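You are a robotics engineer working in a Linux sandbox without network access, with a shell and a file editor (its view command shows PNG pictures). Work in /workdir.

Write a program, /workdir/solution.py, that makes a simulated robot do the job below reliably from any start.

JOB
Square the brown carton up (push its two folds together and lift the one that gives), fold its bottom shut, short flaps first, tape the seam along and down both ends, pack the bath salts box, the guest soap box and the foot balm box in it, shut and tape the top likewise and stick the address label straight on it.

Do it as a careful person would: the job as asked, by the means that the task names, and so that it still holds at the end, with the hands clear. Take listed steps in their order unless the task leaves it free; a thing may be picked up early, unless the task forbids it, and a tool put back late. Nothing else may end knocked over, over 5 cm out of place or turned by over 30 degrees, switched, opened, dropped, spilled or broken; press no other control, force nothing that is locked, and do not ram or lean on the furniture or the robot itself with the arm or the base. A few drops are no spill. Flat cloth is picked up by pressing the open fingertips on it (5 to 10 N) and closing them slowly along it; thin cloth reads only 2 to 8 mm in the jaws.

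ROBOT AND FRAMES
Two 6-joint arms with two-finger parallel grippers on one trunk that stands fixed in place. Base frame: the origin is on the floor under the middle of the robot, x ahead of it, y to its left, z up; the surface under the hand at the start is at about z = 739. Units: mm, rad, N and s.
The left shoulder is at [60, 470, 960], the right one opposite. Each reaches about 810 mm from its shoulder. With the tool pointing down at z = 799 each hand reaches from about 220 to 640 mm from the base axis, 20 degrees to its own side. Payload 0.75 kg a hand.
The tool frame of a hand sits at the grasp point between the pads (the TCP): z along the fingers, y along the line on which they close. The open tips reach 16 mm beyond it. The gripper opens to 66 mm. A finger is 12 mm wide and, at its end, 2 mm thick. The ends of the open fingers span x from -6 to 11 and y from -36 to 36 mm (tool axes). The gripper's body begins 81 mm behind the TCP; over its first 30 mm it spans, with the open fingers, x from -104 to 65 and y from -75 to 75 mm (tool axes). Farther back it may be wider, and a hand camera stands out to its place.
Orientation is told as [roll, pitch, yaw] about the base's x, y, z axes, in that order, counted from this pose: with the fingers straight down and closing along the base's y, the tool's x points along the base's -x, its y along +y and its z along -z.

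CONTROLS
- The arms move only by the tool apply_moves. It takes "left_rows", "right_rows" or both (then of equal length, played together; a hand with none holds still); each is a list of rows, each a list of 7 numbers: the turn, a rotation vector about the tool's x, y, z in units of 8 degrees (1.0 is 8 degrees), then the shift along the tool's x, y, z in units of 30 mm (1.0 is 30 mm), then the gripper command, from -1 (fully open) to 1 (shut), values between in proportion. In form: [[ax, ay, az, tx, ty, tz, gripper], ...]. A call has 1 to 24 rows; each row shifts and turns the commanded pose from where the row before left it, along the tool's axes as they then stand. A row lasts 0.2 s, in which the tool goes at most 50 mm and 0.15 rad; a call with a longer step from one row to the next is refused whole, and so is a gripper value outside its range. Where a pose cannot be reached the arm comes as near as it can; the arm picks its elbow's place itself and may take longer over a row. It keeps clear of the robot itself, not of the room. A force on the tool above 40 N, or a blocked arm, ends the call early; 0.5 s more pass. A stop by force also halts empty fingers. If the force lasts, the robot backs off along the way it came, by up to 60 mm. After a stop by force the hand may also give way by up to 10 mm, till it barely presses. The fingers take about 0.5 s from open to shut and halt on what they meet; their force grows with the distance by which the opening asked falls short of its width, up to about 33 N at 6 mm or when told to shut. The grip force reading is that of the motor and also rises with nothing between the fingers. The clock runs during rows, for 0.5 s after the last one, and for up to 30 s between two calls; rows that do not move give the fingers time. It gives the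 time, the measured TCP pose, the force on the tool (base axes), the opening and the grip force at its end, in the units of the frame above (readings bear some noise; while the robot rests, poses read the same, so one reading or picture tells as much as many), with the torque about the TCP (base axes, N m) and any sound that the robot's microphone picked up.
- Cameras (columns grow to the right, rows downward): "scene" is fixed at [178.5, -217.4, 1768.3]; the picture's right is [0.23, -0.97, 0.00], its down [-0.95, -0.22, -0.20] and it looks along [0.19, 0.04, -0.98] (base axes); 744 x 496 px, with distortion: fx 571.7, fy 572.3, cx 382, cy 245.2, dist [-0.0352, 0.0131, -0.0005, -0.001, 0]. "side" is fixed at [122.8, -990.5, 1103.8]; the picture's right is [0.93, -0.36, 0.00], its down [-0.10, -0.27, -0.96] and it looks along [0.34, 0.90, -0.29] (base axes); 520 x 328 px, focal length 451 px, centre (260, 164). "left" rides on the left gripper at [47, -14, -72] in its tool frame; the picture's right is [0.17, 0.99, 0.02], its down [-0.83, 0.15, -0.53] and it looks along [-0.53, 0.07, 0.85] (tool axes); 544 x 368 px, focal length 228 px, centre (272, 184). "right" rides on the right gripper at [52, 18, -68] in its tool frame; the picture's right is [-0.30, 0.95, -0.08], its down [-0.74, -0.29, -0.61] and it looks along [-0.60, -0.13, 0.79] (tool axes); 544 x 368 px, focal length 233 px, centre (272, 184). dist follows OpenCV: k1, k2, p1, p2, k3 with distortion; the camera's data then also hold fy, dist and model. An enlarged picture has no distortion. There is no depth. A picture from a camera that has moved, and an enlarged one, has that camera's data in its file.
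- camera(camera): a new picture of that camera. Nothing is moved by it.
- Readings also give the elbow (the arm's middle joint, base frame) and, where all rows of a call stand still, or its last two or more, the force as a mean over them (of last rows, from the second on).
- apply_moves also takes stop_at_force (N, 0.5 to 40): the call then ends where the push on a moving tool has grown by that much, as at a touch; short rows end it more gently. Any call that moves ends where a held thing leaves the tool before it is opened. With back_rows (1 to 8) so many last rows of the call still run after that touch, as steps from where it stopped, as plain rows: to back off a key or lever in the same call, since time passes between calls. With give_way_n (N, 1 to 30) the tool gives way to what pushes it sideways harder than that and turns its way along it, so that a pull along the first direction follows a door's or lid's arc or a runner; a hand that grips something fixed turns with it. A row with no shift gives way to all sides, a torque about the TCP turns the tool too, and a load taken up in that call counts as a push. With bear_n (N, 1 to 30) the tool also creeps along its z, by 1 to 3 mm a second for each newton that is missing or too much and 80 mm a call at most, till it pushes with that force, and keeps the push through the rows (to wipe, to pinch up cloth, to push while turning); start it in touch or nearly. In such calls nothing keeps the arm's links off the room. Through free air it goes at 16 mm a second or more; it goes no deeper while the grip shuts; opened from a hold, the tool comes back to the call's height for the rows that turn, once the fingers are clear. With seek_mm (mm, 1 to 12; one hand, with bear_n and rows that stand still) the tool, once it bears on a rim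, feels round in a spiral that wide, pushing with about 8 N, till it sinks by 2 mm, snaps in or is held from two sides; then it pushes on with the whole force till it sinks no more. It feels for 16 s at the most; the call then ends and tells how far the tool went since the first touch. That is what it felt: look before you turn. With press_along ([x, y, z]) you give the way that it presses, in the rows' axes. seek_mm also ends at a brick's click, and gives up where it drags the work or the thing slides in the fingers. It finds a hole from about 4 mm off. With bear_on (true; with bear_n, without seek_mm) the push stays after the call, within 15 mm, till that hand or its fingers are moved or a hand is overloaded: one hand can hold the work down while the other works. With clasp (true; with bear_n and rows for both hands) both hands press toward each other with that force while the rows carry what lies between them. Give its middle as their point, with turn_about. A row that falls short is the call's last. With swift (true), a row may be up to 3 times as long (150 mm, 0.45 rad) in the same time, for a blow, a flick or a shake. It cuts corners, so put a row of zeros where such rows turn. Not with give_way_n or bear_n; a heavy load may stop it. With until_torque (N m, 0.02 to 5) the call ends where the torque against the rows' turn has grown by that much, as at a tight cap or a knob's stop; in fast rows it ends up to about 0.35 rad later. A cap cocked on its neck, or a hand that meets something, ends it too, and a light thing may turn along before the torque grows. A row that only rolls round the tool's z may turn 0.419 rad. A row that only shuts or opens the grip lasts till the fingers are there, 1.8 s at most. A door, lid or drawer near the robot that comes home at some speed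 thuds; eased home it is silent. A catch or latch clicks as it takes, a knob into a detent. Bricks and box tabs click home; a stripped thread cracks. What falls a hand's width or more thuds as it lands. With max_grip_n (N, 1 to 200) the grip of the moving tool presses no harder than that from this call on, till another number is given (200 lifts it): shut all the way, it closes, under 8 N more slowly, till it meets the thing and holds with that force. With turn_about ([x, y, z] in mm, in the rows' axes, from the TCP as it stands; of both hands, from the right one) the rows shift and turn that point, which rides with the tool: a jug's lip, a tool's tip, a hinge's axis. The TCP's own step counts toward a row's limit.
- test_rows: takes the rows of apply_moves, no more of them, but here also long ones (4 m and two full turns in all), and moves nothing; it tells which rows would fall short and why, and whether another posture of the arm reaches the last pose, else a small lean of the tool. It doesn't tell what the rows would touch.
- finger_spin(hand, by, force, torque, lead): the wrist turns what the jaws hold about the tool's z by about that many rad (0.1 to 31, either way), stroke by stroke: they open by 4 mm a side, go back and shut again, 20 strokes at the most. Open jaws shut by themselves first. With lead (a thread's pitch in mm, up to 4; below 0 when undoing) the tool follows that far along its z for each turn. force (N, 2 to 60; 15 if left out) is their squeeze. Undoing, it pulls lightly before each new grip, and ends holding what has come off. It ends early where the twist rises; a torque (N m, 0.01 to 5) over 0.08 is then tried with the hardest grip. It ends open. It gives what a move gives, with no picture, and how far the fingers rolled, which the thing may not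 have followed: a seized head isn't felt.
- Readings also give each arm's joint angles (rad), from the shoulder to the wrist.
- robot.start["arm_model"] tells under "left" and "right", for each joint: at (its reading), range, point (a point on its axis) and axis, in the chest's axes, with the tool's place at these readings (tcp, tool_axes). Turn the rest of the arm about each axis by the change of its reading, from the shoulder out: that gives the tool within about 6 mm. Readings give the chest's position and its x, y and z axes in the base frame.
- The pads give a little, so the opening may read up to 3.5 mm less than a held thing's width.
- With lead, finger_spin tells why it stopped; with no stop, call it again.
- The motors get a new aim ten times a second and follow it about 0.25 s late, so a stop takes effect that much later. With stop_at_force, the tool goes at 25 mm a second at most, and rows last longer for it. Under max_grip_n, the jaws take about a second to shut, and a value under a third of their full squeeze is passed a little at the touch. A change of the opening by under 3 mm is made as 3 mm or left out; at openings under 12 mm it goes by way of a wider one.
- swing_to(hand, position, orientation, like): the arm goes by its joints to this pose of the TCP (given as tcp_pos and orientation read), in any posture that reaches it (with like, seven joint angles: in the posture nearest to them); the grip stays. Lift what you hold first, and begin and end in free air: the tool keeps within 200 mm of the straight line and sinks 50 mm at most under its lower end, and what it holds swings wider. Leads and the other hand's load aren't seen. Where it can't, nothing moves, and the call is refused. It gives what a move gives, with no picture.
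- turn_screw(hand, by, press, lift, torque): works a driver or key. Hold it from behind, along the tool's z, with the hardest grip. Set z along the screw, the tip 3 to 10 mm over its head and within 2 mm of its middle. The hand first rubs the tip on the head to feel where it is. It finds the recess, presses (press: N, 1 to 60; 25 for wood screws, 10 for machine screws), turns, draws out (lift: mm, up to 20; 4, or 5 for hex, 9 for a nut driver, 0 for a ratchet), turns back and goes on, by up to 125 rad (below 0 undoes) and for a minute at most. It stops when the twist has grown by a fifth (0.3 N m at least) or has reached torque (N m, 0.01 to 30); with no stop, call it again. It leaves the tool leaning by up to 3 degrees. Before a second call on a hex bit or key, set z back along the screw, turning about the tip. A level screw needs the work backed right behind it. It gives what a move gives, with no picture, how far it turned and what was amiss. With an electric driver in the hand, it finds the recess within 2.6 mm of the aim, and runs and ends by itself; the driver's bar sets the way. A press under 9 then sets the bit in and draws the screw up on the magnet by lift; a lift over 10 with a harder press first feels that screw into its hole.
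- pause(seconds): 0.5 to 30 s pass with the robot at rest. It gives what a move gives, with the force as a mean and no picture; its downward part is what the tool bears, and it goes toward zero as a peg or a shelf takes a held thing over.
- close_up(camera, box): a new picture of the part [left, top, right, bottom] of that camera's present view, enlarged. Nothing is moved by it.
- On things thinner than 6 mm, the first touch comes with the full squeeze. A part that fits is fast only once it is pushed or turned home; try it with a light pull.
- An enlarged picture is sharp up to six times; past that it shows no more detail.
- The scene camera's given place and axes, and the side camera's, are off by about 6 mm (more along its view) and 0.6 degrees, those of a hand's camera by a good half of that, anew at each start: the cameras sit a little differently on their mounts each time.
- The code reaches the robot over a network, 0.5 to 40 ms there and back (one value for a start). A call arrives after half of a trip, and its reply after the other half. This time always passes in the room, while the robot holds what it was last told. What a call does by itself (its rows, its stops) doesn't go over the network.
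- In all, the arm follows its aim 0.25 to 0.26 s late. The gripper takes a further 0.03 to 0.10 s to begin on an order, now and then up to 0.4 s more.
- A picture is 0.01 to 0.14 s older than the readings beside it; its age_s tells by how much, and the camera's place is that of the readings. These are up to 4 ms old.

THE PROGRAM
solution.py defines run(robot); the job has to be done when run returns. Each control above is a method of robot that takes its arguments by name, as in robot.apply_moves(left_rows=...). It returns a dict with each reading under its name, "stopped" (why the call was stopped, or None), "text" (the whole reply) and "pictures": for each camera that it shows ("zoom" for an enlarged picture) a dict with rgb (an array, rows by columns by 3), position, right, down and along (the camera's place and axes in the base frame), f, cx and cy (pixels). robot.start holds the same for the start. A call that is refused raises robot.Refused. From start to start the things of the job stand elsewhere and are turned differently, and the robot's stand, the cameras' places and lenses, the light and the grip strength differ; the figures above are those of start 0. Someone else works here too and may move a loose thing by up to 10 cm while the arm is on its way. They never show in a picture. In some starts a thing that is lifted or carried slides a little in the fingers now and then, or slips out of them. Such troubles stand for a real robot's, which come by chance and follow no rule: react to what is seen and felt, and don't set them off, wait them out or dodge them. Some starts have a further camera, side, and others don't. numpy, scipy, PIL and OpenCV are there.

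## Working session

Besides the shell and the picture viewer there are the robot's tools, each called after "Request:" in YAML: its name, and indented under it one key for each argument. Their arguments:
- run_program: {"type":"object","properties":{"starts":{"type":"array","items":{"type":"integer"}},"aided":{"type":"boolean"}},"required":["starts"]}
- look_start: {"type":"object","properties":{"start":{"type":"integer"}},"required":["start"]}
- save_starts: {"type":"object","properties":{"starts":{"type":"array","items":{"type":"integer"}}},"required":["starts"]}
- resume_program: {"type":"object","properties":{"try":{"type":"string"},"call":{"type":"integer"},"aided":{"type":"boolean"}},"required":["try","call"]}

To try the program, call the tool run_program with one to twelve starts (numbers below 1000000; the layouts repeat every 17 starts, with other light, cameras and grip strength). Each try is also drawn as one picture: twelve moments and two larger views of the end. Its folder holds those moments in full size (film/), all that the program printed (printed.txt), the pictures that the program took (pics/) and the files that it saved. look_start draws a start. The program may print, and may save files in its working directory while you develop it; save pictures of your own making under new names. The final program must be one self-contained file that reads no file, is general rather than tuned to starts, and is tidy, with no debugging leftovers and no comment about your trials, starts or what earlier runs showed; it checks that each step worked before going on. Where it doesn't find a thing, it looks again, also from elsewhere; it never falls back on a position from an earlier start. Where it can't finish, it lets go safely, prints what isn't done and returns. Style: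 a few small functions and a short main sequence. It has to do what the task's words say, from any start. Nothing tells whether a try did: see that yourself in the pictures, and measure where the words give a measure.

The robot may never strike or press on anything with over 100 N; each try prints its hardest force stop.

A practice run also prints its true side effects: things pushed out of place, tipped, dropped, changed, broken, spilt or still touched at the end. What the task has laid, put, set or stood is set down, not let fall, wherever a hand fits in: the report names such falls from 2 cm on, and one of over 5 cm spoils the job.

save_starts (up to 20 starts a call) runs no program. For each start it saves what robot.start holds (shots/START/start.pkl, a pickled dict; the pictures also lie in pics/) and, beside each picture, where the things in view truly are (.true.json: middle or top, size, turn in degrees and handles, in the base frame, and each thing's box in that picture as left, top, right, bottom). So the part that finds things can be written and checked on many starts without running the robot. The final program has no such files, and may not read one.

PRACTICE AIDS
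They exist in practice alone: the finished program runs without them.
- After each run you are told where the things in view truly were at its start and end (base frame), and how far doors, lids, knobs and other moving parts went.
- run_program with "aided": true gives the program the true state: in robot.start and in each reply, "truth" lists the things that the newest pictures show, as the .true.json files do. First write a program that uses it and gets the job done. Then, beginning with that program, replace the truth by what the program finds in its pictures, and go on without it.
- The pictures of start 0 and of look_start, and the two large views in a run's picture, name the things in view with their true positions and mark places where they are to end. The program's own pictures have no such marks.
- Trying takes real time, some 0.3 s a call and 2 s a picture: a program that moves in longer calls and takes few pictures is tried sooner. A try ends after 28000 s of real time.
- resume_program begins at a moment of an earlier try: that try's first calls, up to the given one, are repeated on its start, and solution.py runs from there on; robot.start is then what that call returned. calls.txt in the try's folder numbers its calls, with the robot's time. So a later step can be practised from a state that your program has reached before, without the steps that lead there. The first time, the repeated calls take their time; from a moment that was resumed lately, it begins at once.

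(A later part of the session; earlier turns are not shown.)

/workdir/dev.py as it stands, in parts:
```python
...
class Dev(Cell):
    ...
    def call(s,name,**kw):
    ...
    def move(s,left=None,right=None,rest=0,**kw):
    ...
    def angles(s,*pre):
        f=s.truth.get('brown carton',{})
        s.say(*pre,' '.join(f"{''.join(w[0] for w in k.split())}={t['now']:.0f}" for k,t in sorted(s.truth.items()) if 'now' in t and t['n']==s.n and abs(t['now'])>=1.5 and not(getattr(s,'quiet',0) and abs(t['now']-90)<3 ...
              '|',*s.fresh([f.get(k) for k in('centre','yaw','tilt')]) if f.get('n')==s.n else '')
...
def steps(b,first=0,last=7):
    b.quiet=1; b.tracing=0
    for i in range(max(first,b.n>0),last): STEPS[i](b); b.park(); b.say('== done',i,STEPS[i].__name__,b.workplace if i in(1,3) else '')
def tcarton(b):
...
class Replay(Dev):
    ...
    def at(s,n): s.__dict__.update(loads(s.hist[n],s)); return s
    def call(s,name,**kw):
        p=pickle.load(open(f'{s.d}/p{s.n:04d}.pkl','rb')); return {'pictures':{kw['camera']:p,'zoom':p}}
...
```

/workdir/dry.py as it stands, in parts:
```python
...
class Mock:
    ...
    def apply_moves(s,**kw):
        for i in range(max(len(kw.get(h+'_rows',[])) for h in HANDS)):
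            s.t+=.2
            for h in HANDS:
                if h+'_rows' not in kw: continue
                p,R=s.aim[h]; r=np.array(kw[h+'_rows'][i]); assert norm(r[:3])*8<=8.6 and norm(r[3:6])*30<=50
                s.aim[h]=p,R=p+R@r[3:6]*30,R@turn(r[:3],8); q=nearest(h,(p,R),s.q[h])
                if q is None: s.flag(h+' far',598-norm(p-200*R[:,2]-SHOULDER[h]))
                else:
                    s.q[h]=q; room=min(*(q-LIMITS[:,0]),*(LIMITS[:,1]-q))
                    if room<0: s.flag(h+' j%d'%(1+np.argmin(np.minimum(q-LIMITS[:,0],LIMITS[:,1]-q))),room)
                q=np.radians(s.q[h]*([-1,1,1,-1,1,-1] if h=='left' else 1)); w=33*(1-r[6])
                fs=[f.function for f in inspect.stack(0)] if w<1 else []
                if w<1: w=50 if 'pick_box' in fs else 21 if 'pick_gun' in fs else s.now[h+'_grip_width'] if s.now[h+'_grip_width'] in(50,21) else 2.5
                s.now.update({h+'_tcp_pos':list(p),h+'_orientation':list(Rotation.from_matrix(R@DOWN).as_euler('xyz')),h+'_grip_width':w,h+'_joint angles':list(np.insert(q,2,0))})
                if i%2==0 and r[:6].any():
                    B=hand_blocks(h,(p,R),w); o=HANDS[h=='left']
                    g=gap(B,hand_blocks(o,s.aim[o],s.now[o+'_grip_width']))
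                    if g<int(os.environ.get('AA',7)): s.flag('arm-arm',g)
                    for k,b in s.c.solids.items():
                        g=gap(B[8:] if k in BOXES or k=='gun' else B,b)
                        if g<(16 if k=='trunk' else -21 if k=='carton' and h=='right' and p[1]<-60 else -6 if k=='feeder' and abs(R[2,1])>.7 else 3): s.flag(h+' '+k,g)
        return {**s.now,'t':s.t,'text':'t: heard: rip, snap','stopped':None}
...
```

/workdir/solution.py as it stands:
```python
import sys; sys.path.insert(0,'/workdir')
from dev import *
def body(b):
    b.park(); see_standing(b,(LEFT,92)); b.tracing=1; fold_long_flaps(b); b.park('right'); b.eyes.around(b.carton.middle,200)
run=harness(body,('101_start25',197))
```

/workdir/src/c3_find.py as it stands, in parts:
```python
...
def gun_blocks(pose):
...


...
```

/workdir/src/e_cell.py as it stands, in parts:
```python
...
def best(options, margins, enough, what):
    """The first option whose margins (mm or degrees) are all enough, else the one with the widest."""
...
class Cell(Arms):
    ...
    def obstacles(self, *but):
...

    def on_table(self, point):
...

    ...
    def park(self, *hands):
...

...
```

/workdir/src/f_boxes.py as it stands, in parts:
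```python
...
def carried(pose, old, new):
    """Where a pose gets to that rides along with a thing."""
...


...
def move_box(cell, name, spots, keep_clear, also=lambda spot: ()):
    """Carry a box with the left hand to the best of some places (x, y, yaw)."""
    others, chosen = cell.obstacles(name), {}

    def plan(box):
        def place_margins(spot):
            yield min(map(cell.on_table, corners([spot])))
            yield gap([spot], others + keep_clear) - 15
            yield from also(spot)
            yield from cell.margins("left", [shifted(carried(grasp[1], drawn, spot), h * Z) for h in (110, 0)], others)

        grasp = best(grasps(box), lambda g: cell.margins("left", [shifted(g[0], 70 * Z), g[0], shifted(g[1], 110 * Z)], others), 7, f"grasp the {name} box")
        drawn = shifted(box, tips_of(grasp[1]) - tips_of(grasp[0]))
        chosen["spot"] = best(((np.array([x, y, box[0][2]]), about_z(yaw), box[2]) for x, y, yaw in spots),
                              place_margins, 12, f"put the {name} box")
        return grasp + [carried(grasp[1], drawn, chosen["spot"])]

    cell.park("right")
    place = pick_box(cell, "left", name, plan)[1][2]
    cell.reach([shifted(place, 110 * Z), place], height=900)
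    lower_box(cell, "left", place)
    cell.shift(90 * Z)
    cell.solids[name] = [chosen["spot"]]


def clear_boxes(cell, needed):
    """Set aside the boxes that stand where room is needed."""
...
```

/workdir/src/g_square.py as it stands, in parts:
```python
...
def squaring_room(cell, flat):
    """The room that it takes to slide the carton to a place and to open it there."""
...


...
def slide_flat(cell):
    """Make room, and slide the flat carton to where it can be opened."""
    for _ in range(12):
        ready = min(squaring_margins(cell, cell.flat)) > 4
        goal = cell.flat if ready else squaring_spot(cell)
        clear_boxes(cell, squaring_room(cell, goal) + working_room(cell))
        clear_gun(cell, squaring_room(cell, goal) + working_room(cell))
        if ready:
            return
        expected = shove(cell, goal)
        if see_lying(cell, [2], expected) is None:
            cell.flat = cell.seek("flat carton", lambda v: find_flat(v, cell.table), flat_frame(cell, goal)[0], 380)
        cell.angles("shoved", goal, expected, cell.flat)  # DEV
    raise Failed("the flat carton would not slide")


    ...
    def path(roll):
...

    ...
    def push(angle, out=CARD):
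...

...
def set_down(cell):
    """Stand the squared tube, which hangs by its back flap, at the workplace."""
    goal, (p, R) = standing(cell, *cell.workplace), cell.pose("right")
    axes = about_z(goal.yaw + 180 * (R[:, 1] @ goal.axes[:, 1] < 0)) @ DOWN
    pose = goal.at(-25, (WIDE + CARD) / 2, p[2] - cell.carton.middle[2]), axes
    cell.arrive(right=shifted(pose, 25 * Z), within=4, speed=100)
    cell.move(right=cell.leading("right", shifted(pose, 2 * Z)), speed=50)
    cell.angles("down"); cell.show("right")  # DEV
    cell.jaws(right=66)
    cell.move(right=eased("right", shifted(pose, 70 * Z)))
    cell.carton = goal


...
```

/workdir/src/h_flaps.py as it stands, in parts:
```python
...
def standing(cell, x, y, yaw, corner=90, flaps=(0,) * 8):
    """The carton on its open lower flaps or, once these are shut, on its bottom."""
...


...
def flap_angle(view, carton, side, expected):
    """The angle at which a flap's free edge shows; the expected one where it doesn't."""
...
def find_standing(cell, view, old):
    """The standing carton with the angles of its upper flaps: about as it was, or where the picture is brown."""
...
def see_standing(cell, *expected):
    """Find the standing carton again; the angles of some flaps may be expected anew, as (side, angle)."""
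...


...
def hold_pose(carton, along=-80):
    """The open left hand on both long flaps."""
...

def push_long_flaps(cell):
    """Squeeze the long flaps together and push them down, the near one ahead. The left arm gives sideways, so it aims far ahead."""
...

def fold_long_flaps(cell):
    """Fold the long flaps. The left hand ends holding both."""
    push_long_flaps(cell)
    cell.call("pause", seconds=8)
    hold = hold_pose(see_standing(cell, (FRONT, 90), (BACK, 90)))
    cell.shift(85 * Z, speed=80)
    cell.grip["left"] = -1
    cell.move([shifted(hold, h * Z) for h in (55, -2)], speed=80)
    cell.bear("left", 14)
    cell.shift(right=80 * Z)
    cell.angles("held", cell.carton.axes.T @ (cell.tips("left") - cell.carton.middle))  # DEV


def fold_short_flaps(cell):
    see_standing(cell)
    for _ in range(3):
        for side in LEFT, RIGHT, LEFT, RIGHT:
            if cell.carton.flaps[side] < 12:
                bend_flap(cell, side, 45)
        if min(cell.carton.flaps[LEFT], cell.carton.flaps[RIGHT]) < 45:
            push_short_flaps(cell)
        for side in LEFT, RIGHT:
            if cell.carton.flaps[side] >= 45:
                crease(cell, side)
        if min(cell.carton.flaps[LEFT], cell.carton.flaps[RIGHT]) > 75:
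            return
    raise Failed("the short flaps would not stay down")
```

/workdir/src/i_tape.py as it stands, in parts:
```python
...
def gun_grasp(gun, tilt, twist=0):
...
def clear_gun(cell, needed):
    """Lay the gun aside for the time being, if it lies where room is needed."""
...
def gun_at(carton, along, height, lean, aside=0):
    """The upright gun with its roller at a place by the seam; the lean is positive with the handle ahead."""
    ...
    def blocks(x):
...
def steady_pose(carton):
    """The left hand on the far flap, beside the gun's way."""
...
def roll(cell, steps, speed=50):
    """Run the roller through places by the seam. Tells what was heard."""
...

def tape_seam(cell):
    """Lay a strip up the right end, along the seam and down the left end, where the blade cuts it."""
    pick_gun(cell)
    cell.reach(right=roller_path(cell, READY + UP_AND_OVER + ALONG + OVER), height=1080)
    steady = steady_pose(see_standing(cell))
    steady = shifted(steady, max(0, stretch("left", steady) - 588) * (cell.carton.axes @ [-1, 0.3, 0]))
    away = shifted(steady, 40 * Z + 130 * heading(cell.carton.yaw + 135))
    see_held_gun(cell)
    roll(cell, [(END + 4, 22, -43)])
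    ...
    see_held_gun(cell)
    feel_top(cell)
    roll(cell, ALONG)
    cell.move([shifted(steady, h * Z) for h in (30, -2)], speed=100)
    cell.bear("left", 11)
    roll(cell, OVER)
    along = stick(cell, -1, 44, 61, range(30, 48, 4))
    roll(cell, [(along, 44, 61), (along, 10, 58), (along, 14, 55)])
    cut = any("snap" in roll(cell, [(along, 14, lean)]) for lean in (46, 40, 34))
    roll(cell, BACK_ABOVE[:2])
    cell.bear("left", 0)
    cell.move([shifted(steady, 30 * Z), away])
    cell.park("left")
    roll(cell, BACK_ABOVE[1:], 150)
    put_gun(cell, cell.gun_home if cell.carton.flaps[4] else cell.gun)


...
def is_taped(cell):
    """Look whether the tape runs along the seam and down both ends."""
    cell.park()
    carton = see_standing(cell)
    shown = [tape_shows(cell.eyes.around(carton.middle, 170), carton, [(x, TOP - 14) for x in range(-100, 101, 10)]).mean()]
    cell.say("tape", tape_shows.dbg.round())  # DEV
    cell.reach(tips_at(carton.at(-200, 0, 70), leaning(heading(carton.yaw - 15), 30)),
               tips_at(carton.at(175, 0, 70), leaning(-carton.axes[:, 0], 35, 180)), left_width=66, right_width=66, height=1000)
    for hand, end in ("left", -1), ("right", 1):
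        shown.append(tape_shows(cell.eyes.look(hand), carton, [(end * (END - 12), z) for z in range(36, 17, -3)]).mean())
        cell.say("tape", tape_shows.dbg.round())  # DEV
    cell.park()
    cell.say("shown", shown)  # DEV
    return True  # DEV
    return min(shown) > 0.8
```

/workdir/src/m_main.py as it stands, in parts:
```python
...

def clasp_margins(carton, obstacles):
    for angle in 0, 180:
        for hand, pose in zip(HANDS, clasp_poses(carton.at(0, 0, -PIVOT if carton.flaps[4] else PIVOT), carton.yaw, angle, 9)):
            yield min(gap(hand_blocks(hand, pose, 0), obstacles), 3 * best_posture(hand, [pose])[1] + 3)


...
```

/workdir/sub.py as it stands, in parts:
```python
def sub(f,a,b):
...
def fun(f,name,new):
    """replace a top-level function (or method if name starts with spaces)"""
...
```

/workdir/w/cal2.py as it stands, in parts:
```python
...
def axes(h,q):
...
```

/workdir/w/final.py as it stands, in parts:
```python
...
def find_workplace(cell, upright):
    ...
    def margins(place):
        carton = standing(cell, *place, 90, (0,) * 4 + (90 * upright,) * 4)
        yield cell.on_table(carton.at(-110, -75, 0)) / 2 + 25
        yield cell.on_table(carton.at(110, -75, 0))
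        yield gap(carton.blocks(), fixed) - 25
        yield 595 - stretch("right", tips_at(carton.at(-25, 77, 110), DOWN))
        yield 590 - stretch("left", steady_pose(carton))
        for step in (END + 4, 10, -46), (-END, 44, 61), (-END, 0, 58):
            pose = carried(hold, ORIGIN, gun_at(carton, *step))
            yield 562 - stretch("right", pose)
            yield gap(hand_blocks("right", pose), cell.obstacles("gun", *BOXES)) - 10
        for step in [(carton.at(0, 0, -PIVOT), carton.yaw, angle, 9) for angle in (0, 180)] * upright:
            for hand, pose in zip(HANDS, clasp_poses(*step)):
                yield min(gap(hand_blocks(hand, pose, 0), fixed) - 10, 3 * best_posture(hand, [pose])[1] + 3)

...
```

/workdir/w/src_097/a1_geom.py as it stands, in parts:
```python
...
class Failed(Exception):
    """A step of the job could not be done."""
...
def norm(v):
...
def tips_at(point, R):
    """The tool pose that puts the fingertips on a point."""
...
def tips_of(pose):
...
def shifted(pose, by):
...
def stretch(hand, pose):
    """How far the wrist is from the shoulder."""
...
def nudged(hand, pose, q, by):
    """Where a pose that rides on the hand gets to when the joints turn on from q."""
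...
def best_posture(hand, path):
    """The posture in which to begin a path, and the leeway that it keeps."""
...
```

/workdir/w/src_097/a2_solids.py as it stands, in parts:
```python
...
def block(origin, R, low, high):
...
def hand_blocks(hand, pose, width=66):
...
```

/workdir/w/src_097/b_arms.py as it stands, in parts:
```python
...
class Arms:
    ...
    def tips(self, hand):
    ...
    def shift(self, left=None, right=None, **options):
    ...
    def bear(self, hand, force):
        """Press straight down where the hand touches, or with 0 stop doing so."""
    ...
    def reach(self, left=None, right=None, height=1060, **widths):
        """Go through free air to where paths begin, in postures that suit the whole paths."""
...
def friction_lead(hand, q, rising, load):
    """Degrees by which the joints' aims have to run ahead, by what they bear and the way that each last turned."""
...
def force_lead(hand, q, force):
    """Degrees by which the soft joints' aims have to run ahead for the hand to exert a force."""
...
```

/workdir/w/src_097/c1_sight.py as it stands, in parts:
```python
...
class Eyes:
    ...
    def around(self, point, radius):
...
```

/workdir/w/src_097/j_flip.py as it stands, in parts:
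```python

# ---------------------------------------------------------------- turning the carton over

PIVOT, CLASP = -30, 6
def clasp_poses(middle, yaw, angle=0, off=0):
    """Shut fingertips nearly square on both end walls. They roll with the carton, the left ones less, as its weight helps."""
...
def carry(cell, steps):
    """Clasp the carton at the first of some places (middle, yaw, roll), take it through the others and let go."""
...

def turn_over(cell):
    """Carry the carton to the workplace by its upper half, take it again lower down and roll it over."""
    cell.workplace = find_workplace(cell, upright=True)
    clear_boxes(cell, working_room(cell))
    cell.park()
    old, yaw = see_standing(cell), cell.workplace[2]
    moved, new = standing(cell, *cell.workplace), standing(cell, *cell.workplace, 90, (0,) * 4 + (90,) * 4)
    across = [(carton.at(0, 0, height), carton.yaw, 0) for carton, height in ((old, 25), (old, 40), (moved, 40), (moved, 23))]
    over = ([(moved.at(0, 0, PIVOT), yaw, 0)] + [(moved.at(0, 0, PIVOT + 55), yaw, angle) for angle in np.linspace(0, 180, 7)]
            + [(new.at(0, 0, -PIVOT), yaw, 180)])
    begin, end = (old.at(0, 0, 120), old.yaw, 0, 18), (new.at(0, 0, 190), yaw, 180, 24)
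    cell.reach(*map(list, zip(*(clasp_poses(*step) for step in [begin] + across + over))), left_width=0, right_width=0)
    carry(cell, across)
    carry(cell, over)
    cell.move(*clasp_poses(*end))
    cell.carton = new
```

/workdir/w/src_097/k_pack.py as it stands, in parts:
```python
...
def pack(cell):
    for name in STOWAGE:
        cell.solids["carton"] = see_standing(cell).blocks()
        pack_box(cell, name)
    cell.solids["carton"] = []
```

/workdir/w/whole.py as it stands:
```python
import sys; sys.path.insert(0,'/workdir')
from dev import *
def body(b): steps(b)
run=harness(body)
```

```bash
cd /workdir && export OMP_NUM_THREADS=1 && python3 - <<'E'
from sub import *
fun('m_main','clasp_margins','')
fun('m_main','find_workplace','')
s=open('src/j_flip.py').read()
a=s.index('def turn_over')
s=s[:a]+'''def clasps(carton):
    """The hands' poses at both ends of a roll."""
    return [pair for angle in (0, 180) for pair in zip(HANDS, clasp_poses(carton.at(0, 0, -PIVOT if carton.flaps[4] else PIVOT), carton.yaw, angle, 9))]


def workplace_margins(cell, carton):
    """The room that both hands have for all that they do at the standing carton."""
    upright, hold = bool(carton.flaps[4]), gun_grasp(ORIGIN, DROOP)
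    yield cell.on_table(carton.at(-110, -75, 0)) / 2 + 25 + 15 * upright
    yield cell.on_table(carton.at(110, -75, 0))
    yield gap(carton.blocks(), cell.obstacles("carton", *BOXES) + gun_blocks(cell.gun_home)) - 25
    yield -138 - carton.middle[1] if upright else 595 - stretch("right", tips_at(carton.at(-25, 77, 110), DOWN))
    carton = carton._replace(middle=carton.at(0, 15, 0))  # folding the long flaps shifts it back
    yield 595 - stretch("left", steady_pose(carton))
    for step in (END + 4, 22, -44), (-END, 44, 61), (-END, 0, 58):
        pose = carried(hold, ORIGIN, gun_at(carton, *step))
        yield 566 - stretch("right", pose)
        yield gap(hand_blocks("right", pose), cell.obstacles("carton", "gun", *BOXES)) - 10
    fixed = cell.obstacles("carton", "gun", *BOXES) + gun_blocks(cell.gun_home) * upright
    for hand, pose in clasps(carton):
        yield min(gap(hand_blocks(hand, pose, 0), fixed), 3 * best_posture(hand, [pose])[1] + 3)


def find_workplace(cell, upright):
    """The carton where it has to stand, bottom up or upright."""
    wanted = (405, -165, -52) if upright else (395, -175, -49)
    places = sorted(itertools.product(range(365, 461, 10), range(-235, -119, 10), range(-62, -41, 2)),
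                    key=lambda place: norm(np.subtract(place, wanted) * [1, 1, 4]))
    return best((standing(cell, *place, 90, (0,) * 4 + (90 * upright,) * 4) for place in places),
                lambda carton: workplace_margins(cell, carton), 12, "stand the carton")


def working_room(carton):
    return [block(*carton[:2], [-240, -105, -130], [170, 105, 130])] + [b for hand, pose in clasps(carton) for b in hand_blocks(hand, pose, 0)]


def shifting_steps(old, new):
    """From above the carton to its upper half, and with it to a new place; an upright one slides."""
    lift = 0 if old.flaps[4] else 15
    return [(old.at(0, 0, 130), old.yaw, 0, 18)] + [(carton.at(0, 0, height), carton.yaw, 0)
                                                    for carton, height in ((old, 25), (old, 25 + lift), (new, 25 + lift), (new, 23))]


def reach_clasp(cell, steps):
    cell.reach(*map(list, zip(*(clasp_poses(*step) for step in steps))), left_width=0, right_width=0)


def keep_in_place(cell, *expected):
    """Look at the standing carton with the hands away, and bring it back if it has strayed from the workplace."""
    goal = cell.workplace
    for _ in range(4):
        cell.park()
        carton = see_standing(cell, *expected)
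        if norm(carton.middle - goal.middle) < 22 and abs(carton.yaw - goal.yaw) < 4.5:
            return carton
        clear_boxes(cell, working_room(carton))
        clear_gun(cell, working_room(carton))
        steps = shifting_steps(carton, goal)
        reach_clasp(cell, steps)
        carry(cell, steps[1:])
        cell.move(*clasp_poses(goal.at(0, 0, 130), goal.yaw, 0, 18))
        cell.carton = goal._replace(flaps=carton.flaps)
    raise Failed("the carton would not stay in its place")


def turn_over(cell):
    """Carry the carton to the workplace by its upper half, take it again lower down and roll it over."""
    new = cell.workplace = find_workplace(cell, upright=True)
    clear_boxes(cell, working_room(new))
    clear_gun(cell, working_room(cell.carton) + working_room(new))
    cell.park()
    moved = standing(cell, *new.middle[:2], new.yaw)
    across = shifting_steps(see_standing(cell), moved)
    over = ([(moved.at(0, 0, PIVOT), new.yaw, 0)] + [(moved.at(0, 0, PIVOT + 55), new.yaw, angle) for angle in np.linspace(0, 180, 7)]
            + [(new.at(0, 0, -PIVOT), new.yaw, 180)])
    reach_clasp(cell, across + over)
    carry(cell, across[1:])
    carry(cell, over)
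    cell.move(*clasp_poses(new.at(0, 0, 190), new.yaw, 180, 24))
    cell.carton = new
'''
s=s.replace('turning the carton over','placing the carton and turning it over')
open('src/j_flip.py','w').write(s)
fun('h_flaps','working_room','')
sub('g_square','''        clear_boxes(cell, squaring_room(cell, goal) + working_room(cell))
        clear_gun(cell, squaring_room(cell, goal) + working_room(cell))
''','''        needed = squaring_room(cell, goal) + working_room(cell.workplace)
        clear_boxes(cell, needed)
        clear_gun(cell, needed)
''')
sub('g_square','goal, (p, R) = standing(cell, *cell.workplace), cell.pose("right")','goal, (p, R) = cell.workplace, cell.pose("right")')
sub('h_flaps','''    cell.park()
    see_standing(cell, (side, (begin + angle) / 2))''','''    keep_in_place(cell, (side, (begin + angle) / 2))''')
sub('h_flaps','''    cell.park()
    see_standing(cell, (LEFT, 66), (RIGHT, 62))''','''    keep_in_place(cell, (LEFT, 66), (RIGHT, 62))''')
sub('h_flaps','''    cell.park()
    see_standing(cell, (side, 92))''','''    keep_in_place(cell, (side, 92))''')
sub('h_flaps','''def fold_short_flaps(cell):
    see_standing(cell)''','''def fold_short_flaps(cell):
    keep_in_place(cell)''')
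fun('h_flaps','fold_long_flaps','''
def fold_long_flaps(cell):
    """Fold the long flaps. The left hand ends holding both."""
    for _ in range(4):
        push_long_flaps(cell)
        cell.call("pause", seconds=8)
        shut = cell.carton._replace(flaps=(90,) * 4 + cell.carton.flaps[4:])
        carton = find_standing(cell, cell.eyes.around(shut.middle, 260), shut)
        cell.shift(85 * Z, speed=80)
        if carton and cell.tips("right")[2] < carton.at(0, 0, HALF_HEIGHT[0] + 25)[2]:
            cell.carton, hold = carton, hold_pose(carton)
            cell.grip["left"] = -1
            cell.move([shifted(hold, h * Z) for h in (55, -2)], speed=80)
            cell.bear("left", 14)
            cell.shift(right=80 * Z)
            cell.park("right")
            view = cell.eyes.around(carton.middle, 260)
            carton = find_standing(cell, view, carton) or carton
            cell.angles("held", carton.axes.T @ (cell.tips("left") - carton.middle), [flap_angle(view, carton, side, 90) for side in (FRONT, BACK)])  # DEV
            if (np.abs(carton.axes.T @ (cell.tips("left") - tips_of(hold_pose(carton)))) < [20, 15, 7]).all():
                return
            cell.bear("left", 0)
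        cell.shift(80 * Z, 80 * Z)
        keep_in_place(cell, (FRONT, 50), (BACK, 50))
    raise Failed("the long flaps would not shut")
''')
sub('m_main','''        cell.park("right")
        tape_seam''','''        tape_seam''')
sub('k_pack','cell.solids["carton"] = see_standing(cell).blocks()','cell.solids["carton"] = keep_in_place(cell).blocks()')
sub('i_tape','''    return True  # DEV
''','')
sub('i_tape','''    cut = any("snap" in roll(cell, [(along, 14, lean)]) for lean in (46, 40, 34))
''','''    for lean in 46, 40, 34:
        if "snap" in roll(cell, [(along, 14, lean)]):
            break
''')
sub('/workdir/dev.py',"b.workplace if i in(1,3) else ''","np.r_[b.workplace.middle[:2],b.workplace.yaw] if i in(1,3) else ''")
E
cp w/whole.py solution.py; time python3 dry.py 2>&1 | cut -c1-330
```

```text
0: t=354 calls=219  FAILED the long flaps would not shut fold_long_flaps:184<seal:9<steps:85
1: t=339 calls=207  FAILED the long flaps would not shut fold_long_flaps:184<seal:9<steps:85
2: t=375 calls=237  FAILED the long flaps would not shut fold_long_flaps:184<seal:9<steps:85
3: t=326 calls=195  FAILED the long flaps would not shut fold_long_flaps:184<seal:9<steps:85
4: t=353 calls=216  FAILED the long flaps would not shut fold_long_flaps:184<seal:9<steps:85
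5: t=310 calls=184  FAILED the long flaps would not shut fold_long_flaps:184<seal:9<steps:85
6: t=343 calls=196  FAILED the long flaps would not shut fold_long_flaps:184<seal:9<steps:85
7: t=353 calls=206  FAILED the long flaps would not shut fold_long_flaps:184<seal:9<steps:85
8: t=317 calls=192  FAILED the long flaps would not shut fold_long_flaps:184<seal:9<steps:85
9: t=327 calls=196  FAILED the long flaps would not shut fold_long_flaps:184<seal:9<steps:85
10: t=346 calls=212 left j2 -0 pick_box:39<move_box:77 FAILED the long flaps would not shut fold_long_flaps:184<seal:9<steps:85
11: t=346 calls=206  FAILED the long flaps would not shut fold_long_flaps:184<seal:9<steps:85
12: t=318 calls=187  FAILED the long flaps would not shut fold_long_flaps:184<seal:9<steps:85
13: t=320 calls=190  FAILED the long flaps would not shut fold_long_flaps:184<seal:9<steps:85
14: t=366 calls=231 right leaflet -3 shove:100<slide_flat:120 FAILED the long flaps would not shut fold_long_flaps:184<seal:9<steps:85
15: t=333 calls=197  FAILED the long flaps would not shut fold_long_flaps:184<seal:9<steps:85
16: t=327 calls=194  FAILED the long flaps would not shut fold_long_flaps:184<seal:9<steps:85
real	1m1.327s
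user	1m59.439s
sys	0m0.388s
```

```bash
cd /workdir && export OMP_NUM_THREADS=1 && python3 - <<'E'
from sub import *
sub('/workdir/dry.py',"""                q=np.radians(s.q[h]*(""","""                if s.c.push[h].any(): p,R=nudged(h,(p,R),s.q[h],-force_lead(h,s.q[h],s.c.push[h])-friction_lead(h,s.q[h],s.c.rising[h],s.c.push[h][2]))
                q=np.radians(s.q[h]*(""")
E
time python3 dry.py 2>&1 | cut -c1-330
```

```text
0: t=870 calls=540 left trunk 13 pick_box:39<move_box:77; arm-arm 7 fold_long_flaps:172<seal:9 
1: t=789 calls=476 left trunk 12 carry:18<turn_over:105; left trunk 13 carry:24<turn_over:105; left trunk 10 carry:25<turn_over:105; left trunk 16 turn_over:106<body:3; arm-arm 6 fold_long_flaps:172<seal:9; left feeder -6 take_label:69<stick_label:83 
2: t=817 calls=506 arm-arm 6 fold_long_flaps:172<seal:9; left feeder -7 take_label:69<stick_label:83 
3: t=744 calls=461 left trunk 14 pick_box:37<move_box:77; left trunk 14 pick_box:38<move_box:77; left trunk 13 pick_box:39<move_box:77; arm-arm 7 fold_long_flaps:172<seal:9 
4: t=776 calls=476 left feeder -7 take_label:69<stick_label:83 
5: t=732 calls=456 arm-arm 6 fold_long_flaps:172<seal:9; left feeder -7 take_label:69<stick_label:83 
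6: t=788 calls=480 left trunk 6 carry:18<turn_over:105; left trunk 11 carry:19<turn_over:105; left trunk 10 carry:22<turn_over:105; left trunk 7 carry:24<turn_over:105; left trunk 4 carry:25<turn_over:105; left trunk 9 turn_over:106<body:3; right carton 1 pick_box:30<pack_box:46 
7: t=794 calls=475 left trunk 13 carry:18<turn_over:105; left trunk 16 carry:22<turn_over:105; left trunk 13 carry:24<turn_over:105; left trunk 11 carry:25<turn_over:105; left trunk 9 pick_box:37<move_box:77; left trunk 9 pick_box:38<move_box:77; left trunk 8 pick_box:39<move_box:77; arm-arm 6 fold_long_flaps:172<seal:9; left fe
8: t=749 calls=460 arm-arm 7 fold_long_flaps:172<seal:9 
9: t=761 calls=466 arm-arm 7 fold_long_flaps:172<seal:9; left feeder -7 take_label:69<stick_label:83 
10: t=766 calls=475 left j2 -0 pick_box:39<move_box:77; arm-arm 5 fold_long_flaps:172<seal:9; left feeder -6 take_label:69<stick_label:83 
11: t=820 calls=492 right carton 0 pick_box:36<pack_box:46; right carton -1 pick_box:37<pack_box:46; right carton -3 pick_box:39<pack_box:46; arm-arm 6 fold_long_flaps:172<seal:9; left feeder -8 take_label:69<stick_label:83 
12: t=364 calls=227 left trunk 14 carry:18<turn_over:105; left trunk 14 carry:24<turn_over:105; left trunk 12 carry:25<turn_over:105 FAILED a place is out of reach reach:140<pack_box:48<pack:60 right[3] [ 43.  24. 121.  -7.  10.  19.] 350
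13: t=769 calls=486 left trunk 13 carry:18<turn_over:105; left trunk 13 carry:24<turn_over:105; left trunk 11 carry:25<turn_over:105; left trunk 16 turn_over:106<body:3; right carton -2 pick_box:30<pack_box:46; right carton -2 pick_box:36<pack_box:46; right carton -5 pick_box:37<pack_box:46; right carton -6 pick_box:39<pack_box:
14: t=858 calls=526 right leaflet -3 shove:100<slide_flat:120; arm-arm 5 fold_long_flaps:172<seal:9; left feeder -7 take_label:69<stick_label:83 
15: t=771 calls=468 left trunk 13 carry:18<turn_over:105; left trunk 13 carry:24<turn_over:105; left trunk 11 carry:25<turn_over:105; arm-arm 6 fold_long_flaps:172<seal:9; left feeder -7 take_label:69<stick_label:83 
16: t=766 calls=478 arm-arm 7 fold_long_flaps:172<seal:9 
real	2m12.439s
user	4m11.508s
sys	0m0.790s
```

```bash
cd /workdir && export OMP_NUM_THREADS=1 && cat > w/wp.py <<'E'
import sys; sys.path[:0]=['/workdir']
from dev import *
C=pickle.load(open('/workdir/w/cells.pkl','rb'))
for k in range(17):
    b=Dev.__new__(Dev); b.__dict__.update(C[k].__dict__); b.gun_home=b.gun; o=[]
    for up in (False,True):
        c=find_workplace(b,up); m=np.array(list(workplace_margins(b,c)))
        o.append(f"{np.r_[c.middle[:2],c.yaw].round().astype(int)} {m.min():.0f}@{list(np.where(m<m.min()+3)[0].tolist())}")
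    print(k,*o)
E
python3 w/wp.py
```

```text
0 [ 395 -175  -50] 13@[11, 13] [ 405 -165  -52] 19@[4, 10, 12]
1 [ 405 -175  -50] 16@[3, 4, 12] [ 405 -175  -50] 11@[10, 12, 14]
2 [ 405 -175  -50] 15@[3, 12] [ 405 -165  -52] 13@[10]
3 [ 395 -175  -50] 14@[11, 13] [ 405 -165  -52] 16@[12]
4 [ 395 -175  -52] 12@[12] [ 395 -165  -54] 16@[7, 12, 14]
5 [ 405 -185  -50] 11@[0, 4] [ 405 -165  -52] 14@[10]
6 [ 415 -185  -48] 9@[0, 3, 4, 12] [ 405 -155  -48] 8@[12, 13]
7 [ 405 -175  -50] 16@[3, 4, 12] [ 385 -165  -54] 11@[10, 12]
8 [ 415 -175  -52] 3@[0, 3, 4] [ 395 -175  -54] 7@[0, 12]
9 [ 395 -175  -50] 14@[11, 12, 13] [ 405 -165  -52] 17@[12, 14]
10 [ 405 -175  -50] 17@[3, 4, 12] [ 405 -165  -52] 10@[10]
11 [ 395 -175  -52] 12@[12] [ 395 -165  -54] 10@[10]
12 [ 405 -175  -50] 13@[0] [ 365 -205  -58] -4@[4, 12, 14]
13 [ 405 -175  -50] 16@[3, 4, 12] [ 405 -165  -50] 12@[10, 12, 14]
14 [ 405 -175  -50] 16@[3, 4, 12] [ 405 -165  -52] 11@[10]
15 [ 365 -185  -56] 14@[7, 11, 13] [ 375 -175  -56] 10@[10, 12]
16 [ 395 -175  -50] 14@[11, 13] [ 405 -165  -52] 20@[4, 10, 12]
```

```bash
cd /workdir && export OMP_NUM_THREADS=1 && python3 - <<'E'
from sub import *
sub('j_flip','''    fixed = cell.obstacles("carton", "gun", *BOXES) + gun_blocks(cell.gun_home) * upright
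    for hand, pose in clasps(carton):
        yield min(gap(hand_blocks(hand, pose, 0), fixed), 3 * best_posture(hand, [pose])[1] + 3)
''','')
sub('j_flip','''    carton = carton._replace(middle=carton.at(0, 15, 0))''','''    for hand, pose in clasps(carton)[:2 + 2 * upright]:
        yield min(gap(hand_blocks(hand, pose, 0), fixed) + 8 - 12 * upright, 3 * best_posture(hand, [pose])[1] + 3)
    carton = carton._replace(middle=carton.at(0, 15, 0))''')
sub('j_flip','''    upright, hold = bool(carton.flaps[4]), gun_grasp(ORIGIN, DROOP)''','''    upright, hold, fixed = bool(carton.flaps[4]), gun_grasp(ORIGIN, DROOP), cell.obstacles("carton", "gun", *BOXES)''')
sub('j_flip','''cell.obstacles("carton", "gun", *BOXES)) - 10''','''fixed) - 10''')
E
python3 w/wp.py
```

```text
0 [ 395 -175  -50] 13@[4] [ 405 -165  -52] 14@[4, 6]
1 [ 405 -175  -50] 16@[3, 6] [ 405 -165  -52] 12@[4, 6, 14]
2 [ 405 -175  -50] 16@[3, 6] [ 405 -165  -52] 12@[4, 6, 14]
3 [ 395 -175  -50] 13@[4] [ 405 -165  -52] 14@[4, 6]
4 [ 395 -175  -50] 13@[4] [ 405 -165  -54] 13@[8]
5 [ 415 -185  -48] 11@[5, 6] [ 405 -165  -52] 13@[4, 6, 14]
6 [ 415 -195  -46] 9@[0, 6] [ 405 -165  -52] 16@[4, 6]
7 [ 405 -175  -50] 16@[3, 6] [ 405 -165  -52] 11@[6, 14]
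8 [ 425 -185  -48] 4@[0, 3, 6] [ 405 -165  -52] 14@[0, 4, 6]
9 [ 395 -175  -50] 13@[4] [ 405 -165  -52] 14@[4, 6]
10 [ 405 -175  -50] 17@[3, 6] [ 405 -165  -52] 10@[6, 14]
11 [ 405 -175  -50] 17@[3, 5, 6] [ 405 -165  -54] 10@[5, 7, 8, 14]
12 [ 405 -175  -50] 13@[0] [ 405 -165  -52] 10@[6, 14]
13 [ 405 -175  -50] 16@[3, 6] [ 405 -165  -52] 12@[4, 6, 14]
14 [ 405 -175  -50] 16@[3, 6] [ 405 -165  -52] 11@[6, 14]
15 [ 385 -175  -54] 16@[5, 6, 9] [ 385 -175  -56] 10@[6, 8, 14]
16 [ 395 -175  -50] 13@[4] [ 405 -165  -52] 14@[4, 6]
```

```bash
cd /workdir && export OMP_NUM_THREADS=1 && sed -i "s/os.environ.get('AA',7)/os.environ.get('AA',4)/; s/-6 if k=='feeder'/-9 if k=='feeder'/" dry.py && python3 dry.py 2>&1 | cut -c1-260
```

```text
0: t=870 calls=540 left trunk 13 pick_box:39<move_box:77 
1: t=788 calls=476  
2: t=817 calls=506  
3: t=744 calls=461 left trunk 14 pick_box:37<move_box:77; left trunk 14 pick_box:38<move_box:77; left trunk 13 pick_box:39<move_box:77 
4: t=779 calls=483  
5: t=733 calls=456  
6: t=785 calls=472 right carton 3 pick_box:39<pack_box:46 
7: t=795 calls=475 left trunk 9 pick_box:37<move_box:77; left trunk 9 pick_box:38<move_box:77; left trunk 8 pick_box:39<move_box:77 
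8: t=745 calls=464  
9: t=761 calls=466  
10: t=766 calls=475 left j2 -0 pick_box:39<move_box:77 
11: t=855 calls=514  
12: t=741 calls=461  
13: t=768 calls=474 right carton -3 pick_box:36<pack_box:46; right carton -2 pick_box:37<pack_box:46; right carton -1 pick_box:38<pack_box:46; right carton -2 pick_box:39<pack_box:46 
14: t=858 calls=526 right leaflet -3 shove:100<slide_flat:120 
15: t=774 calls=471  
16: t=766 calls=478  
```

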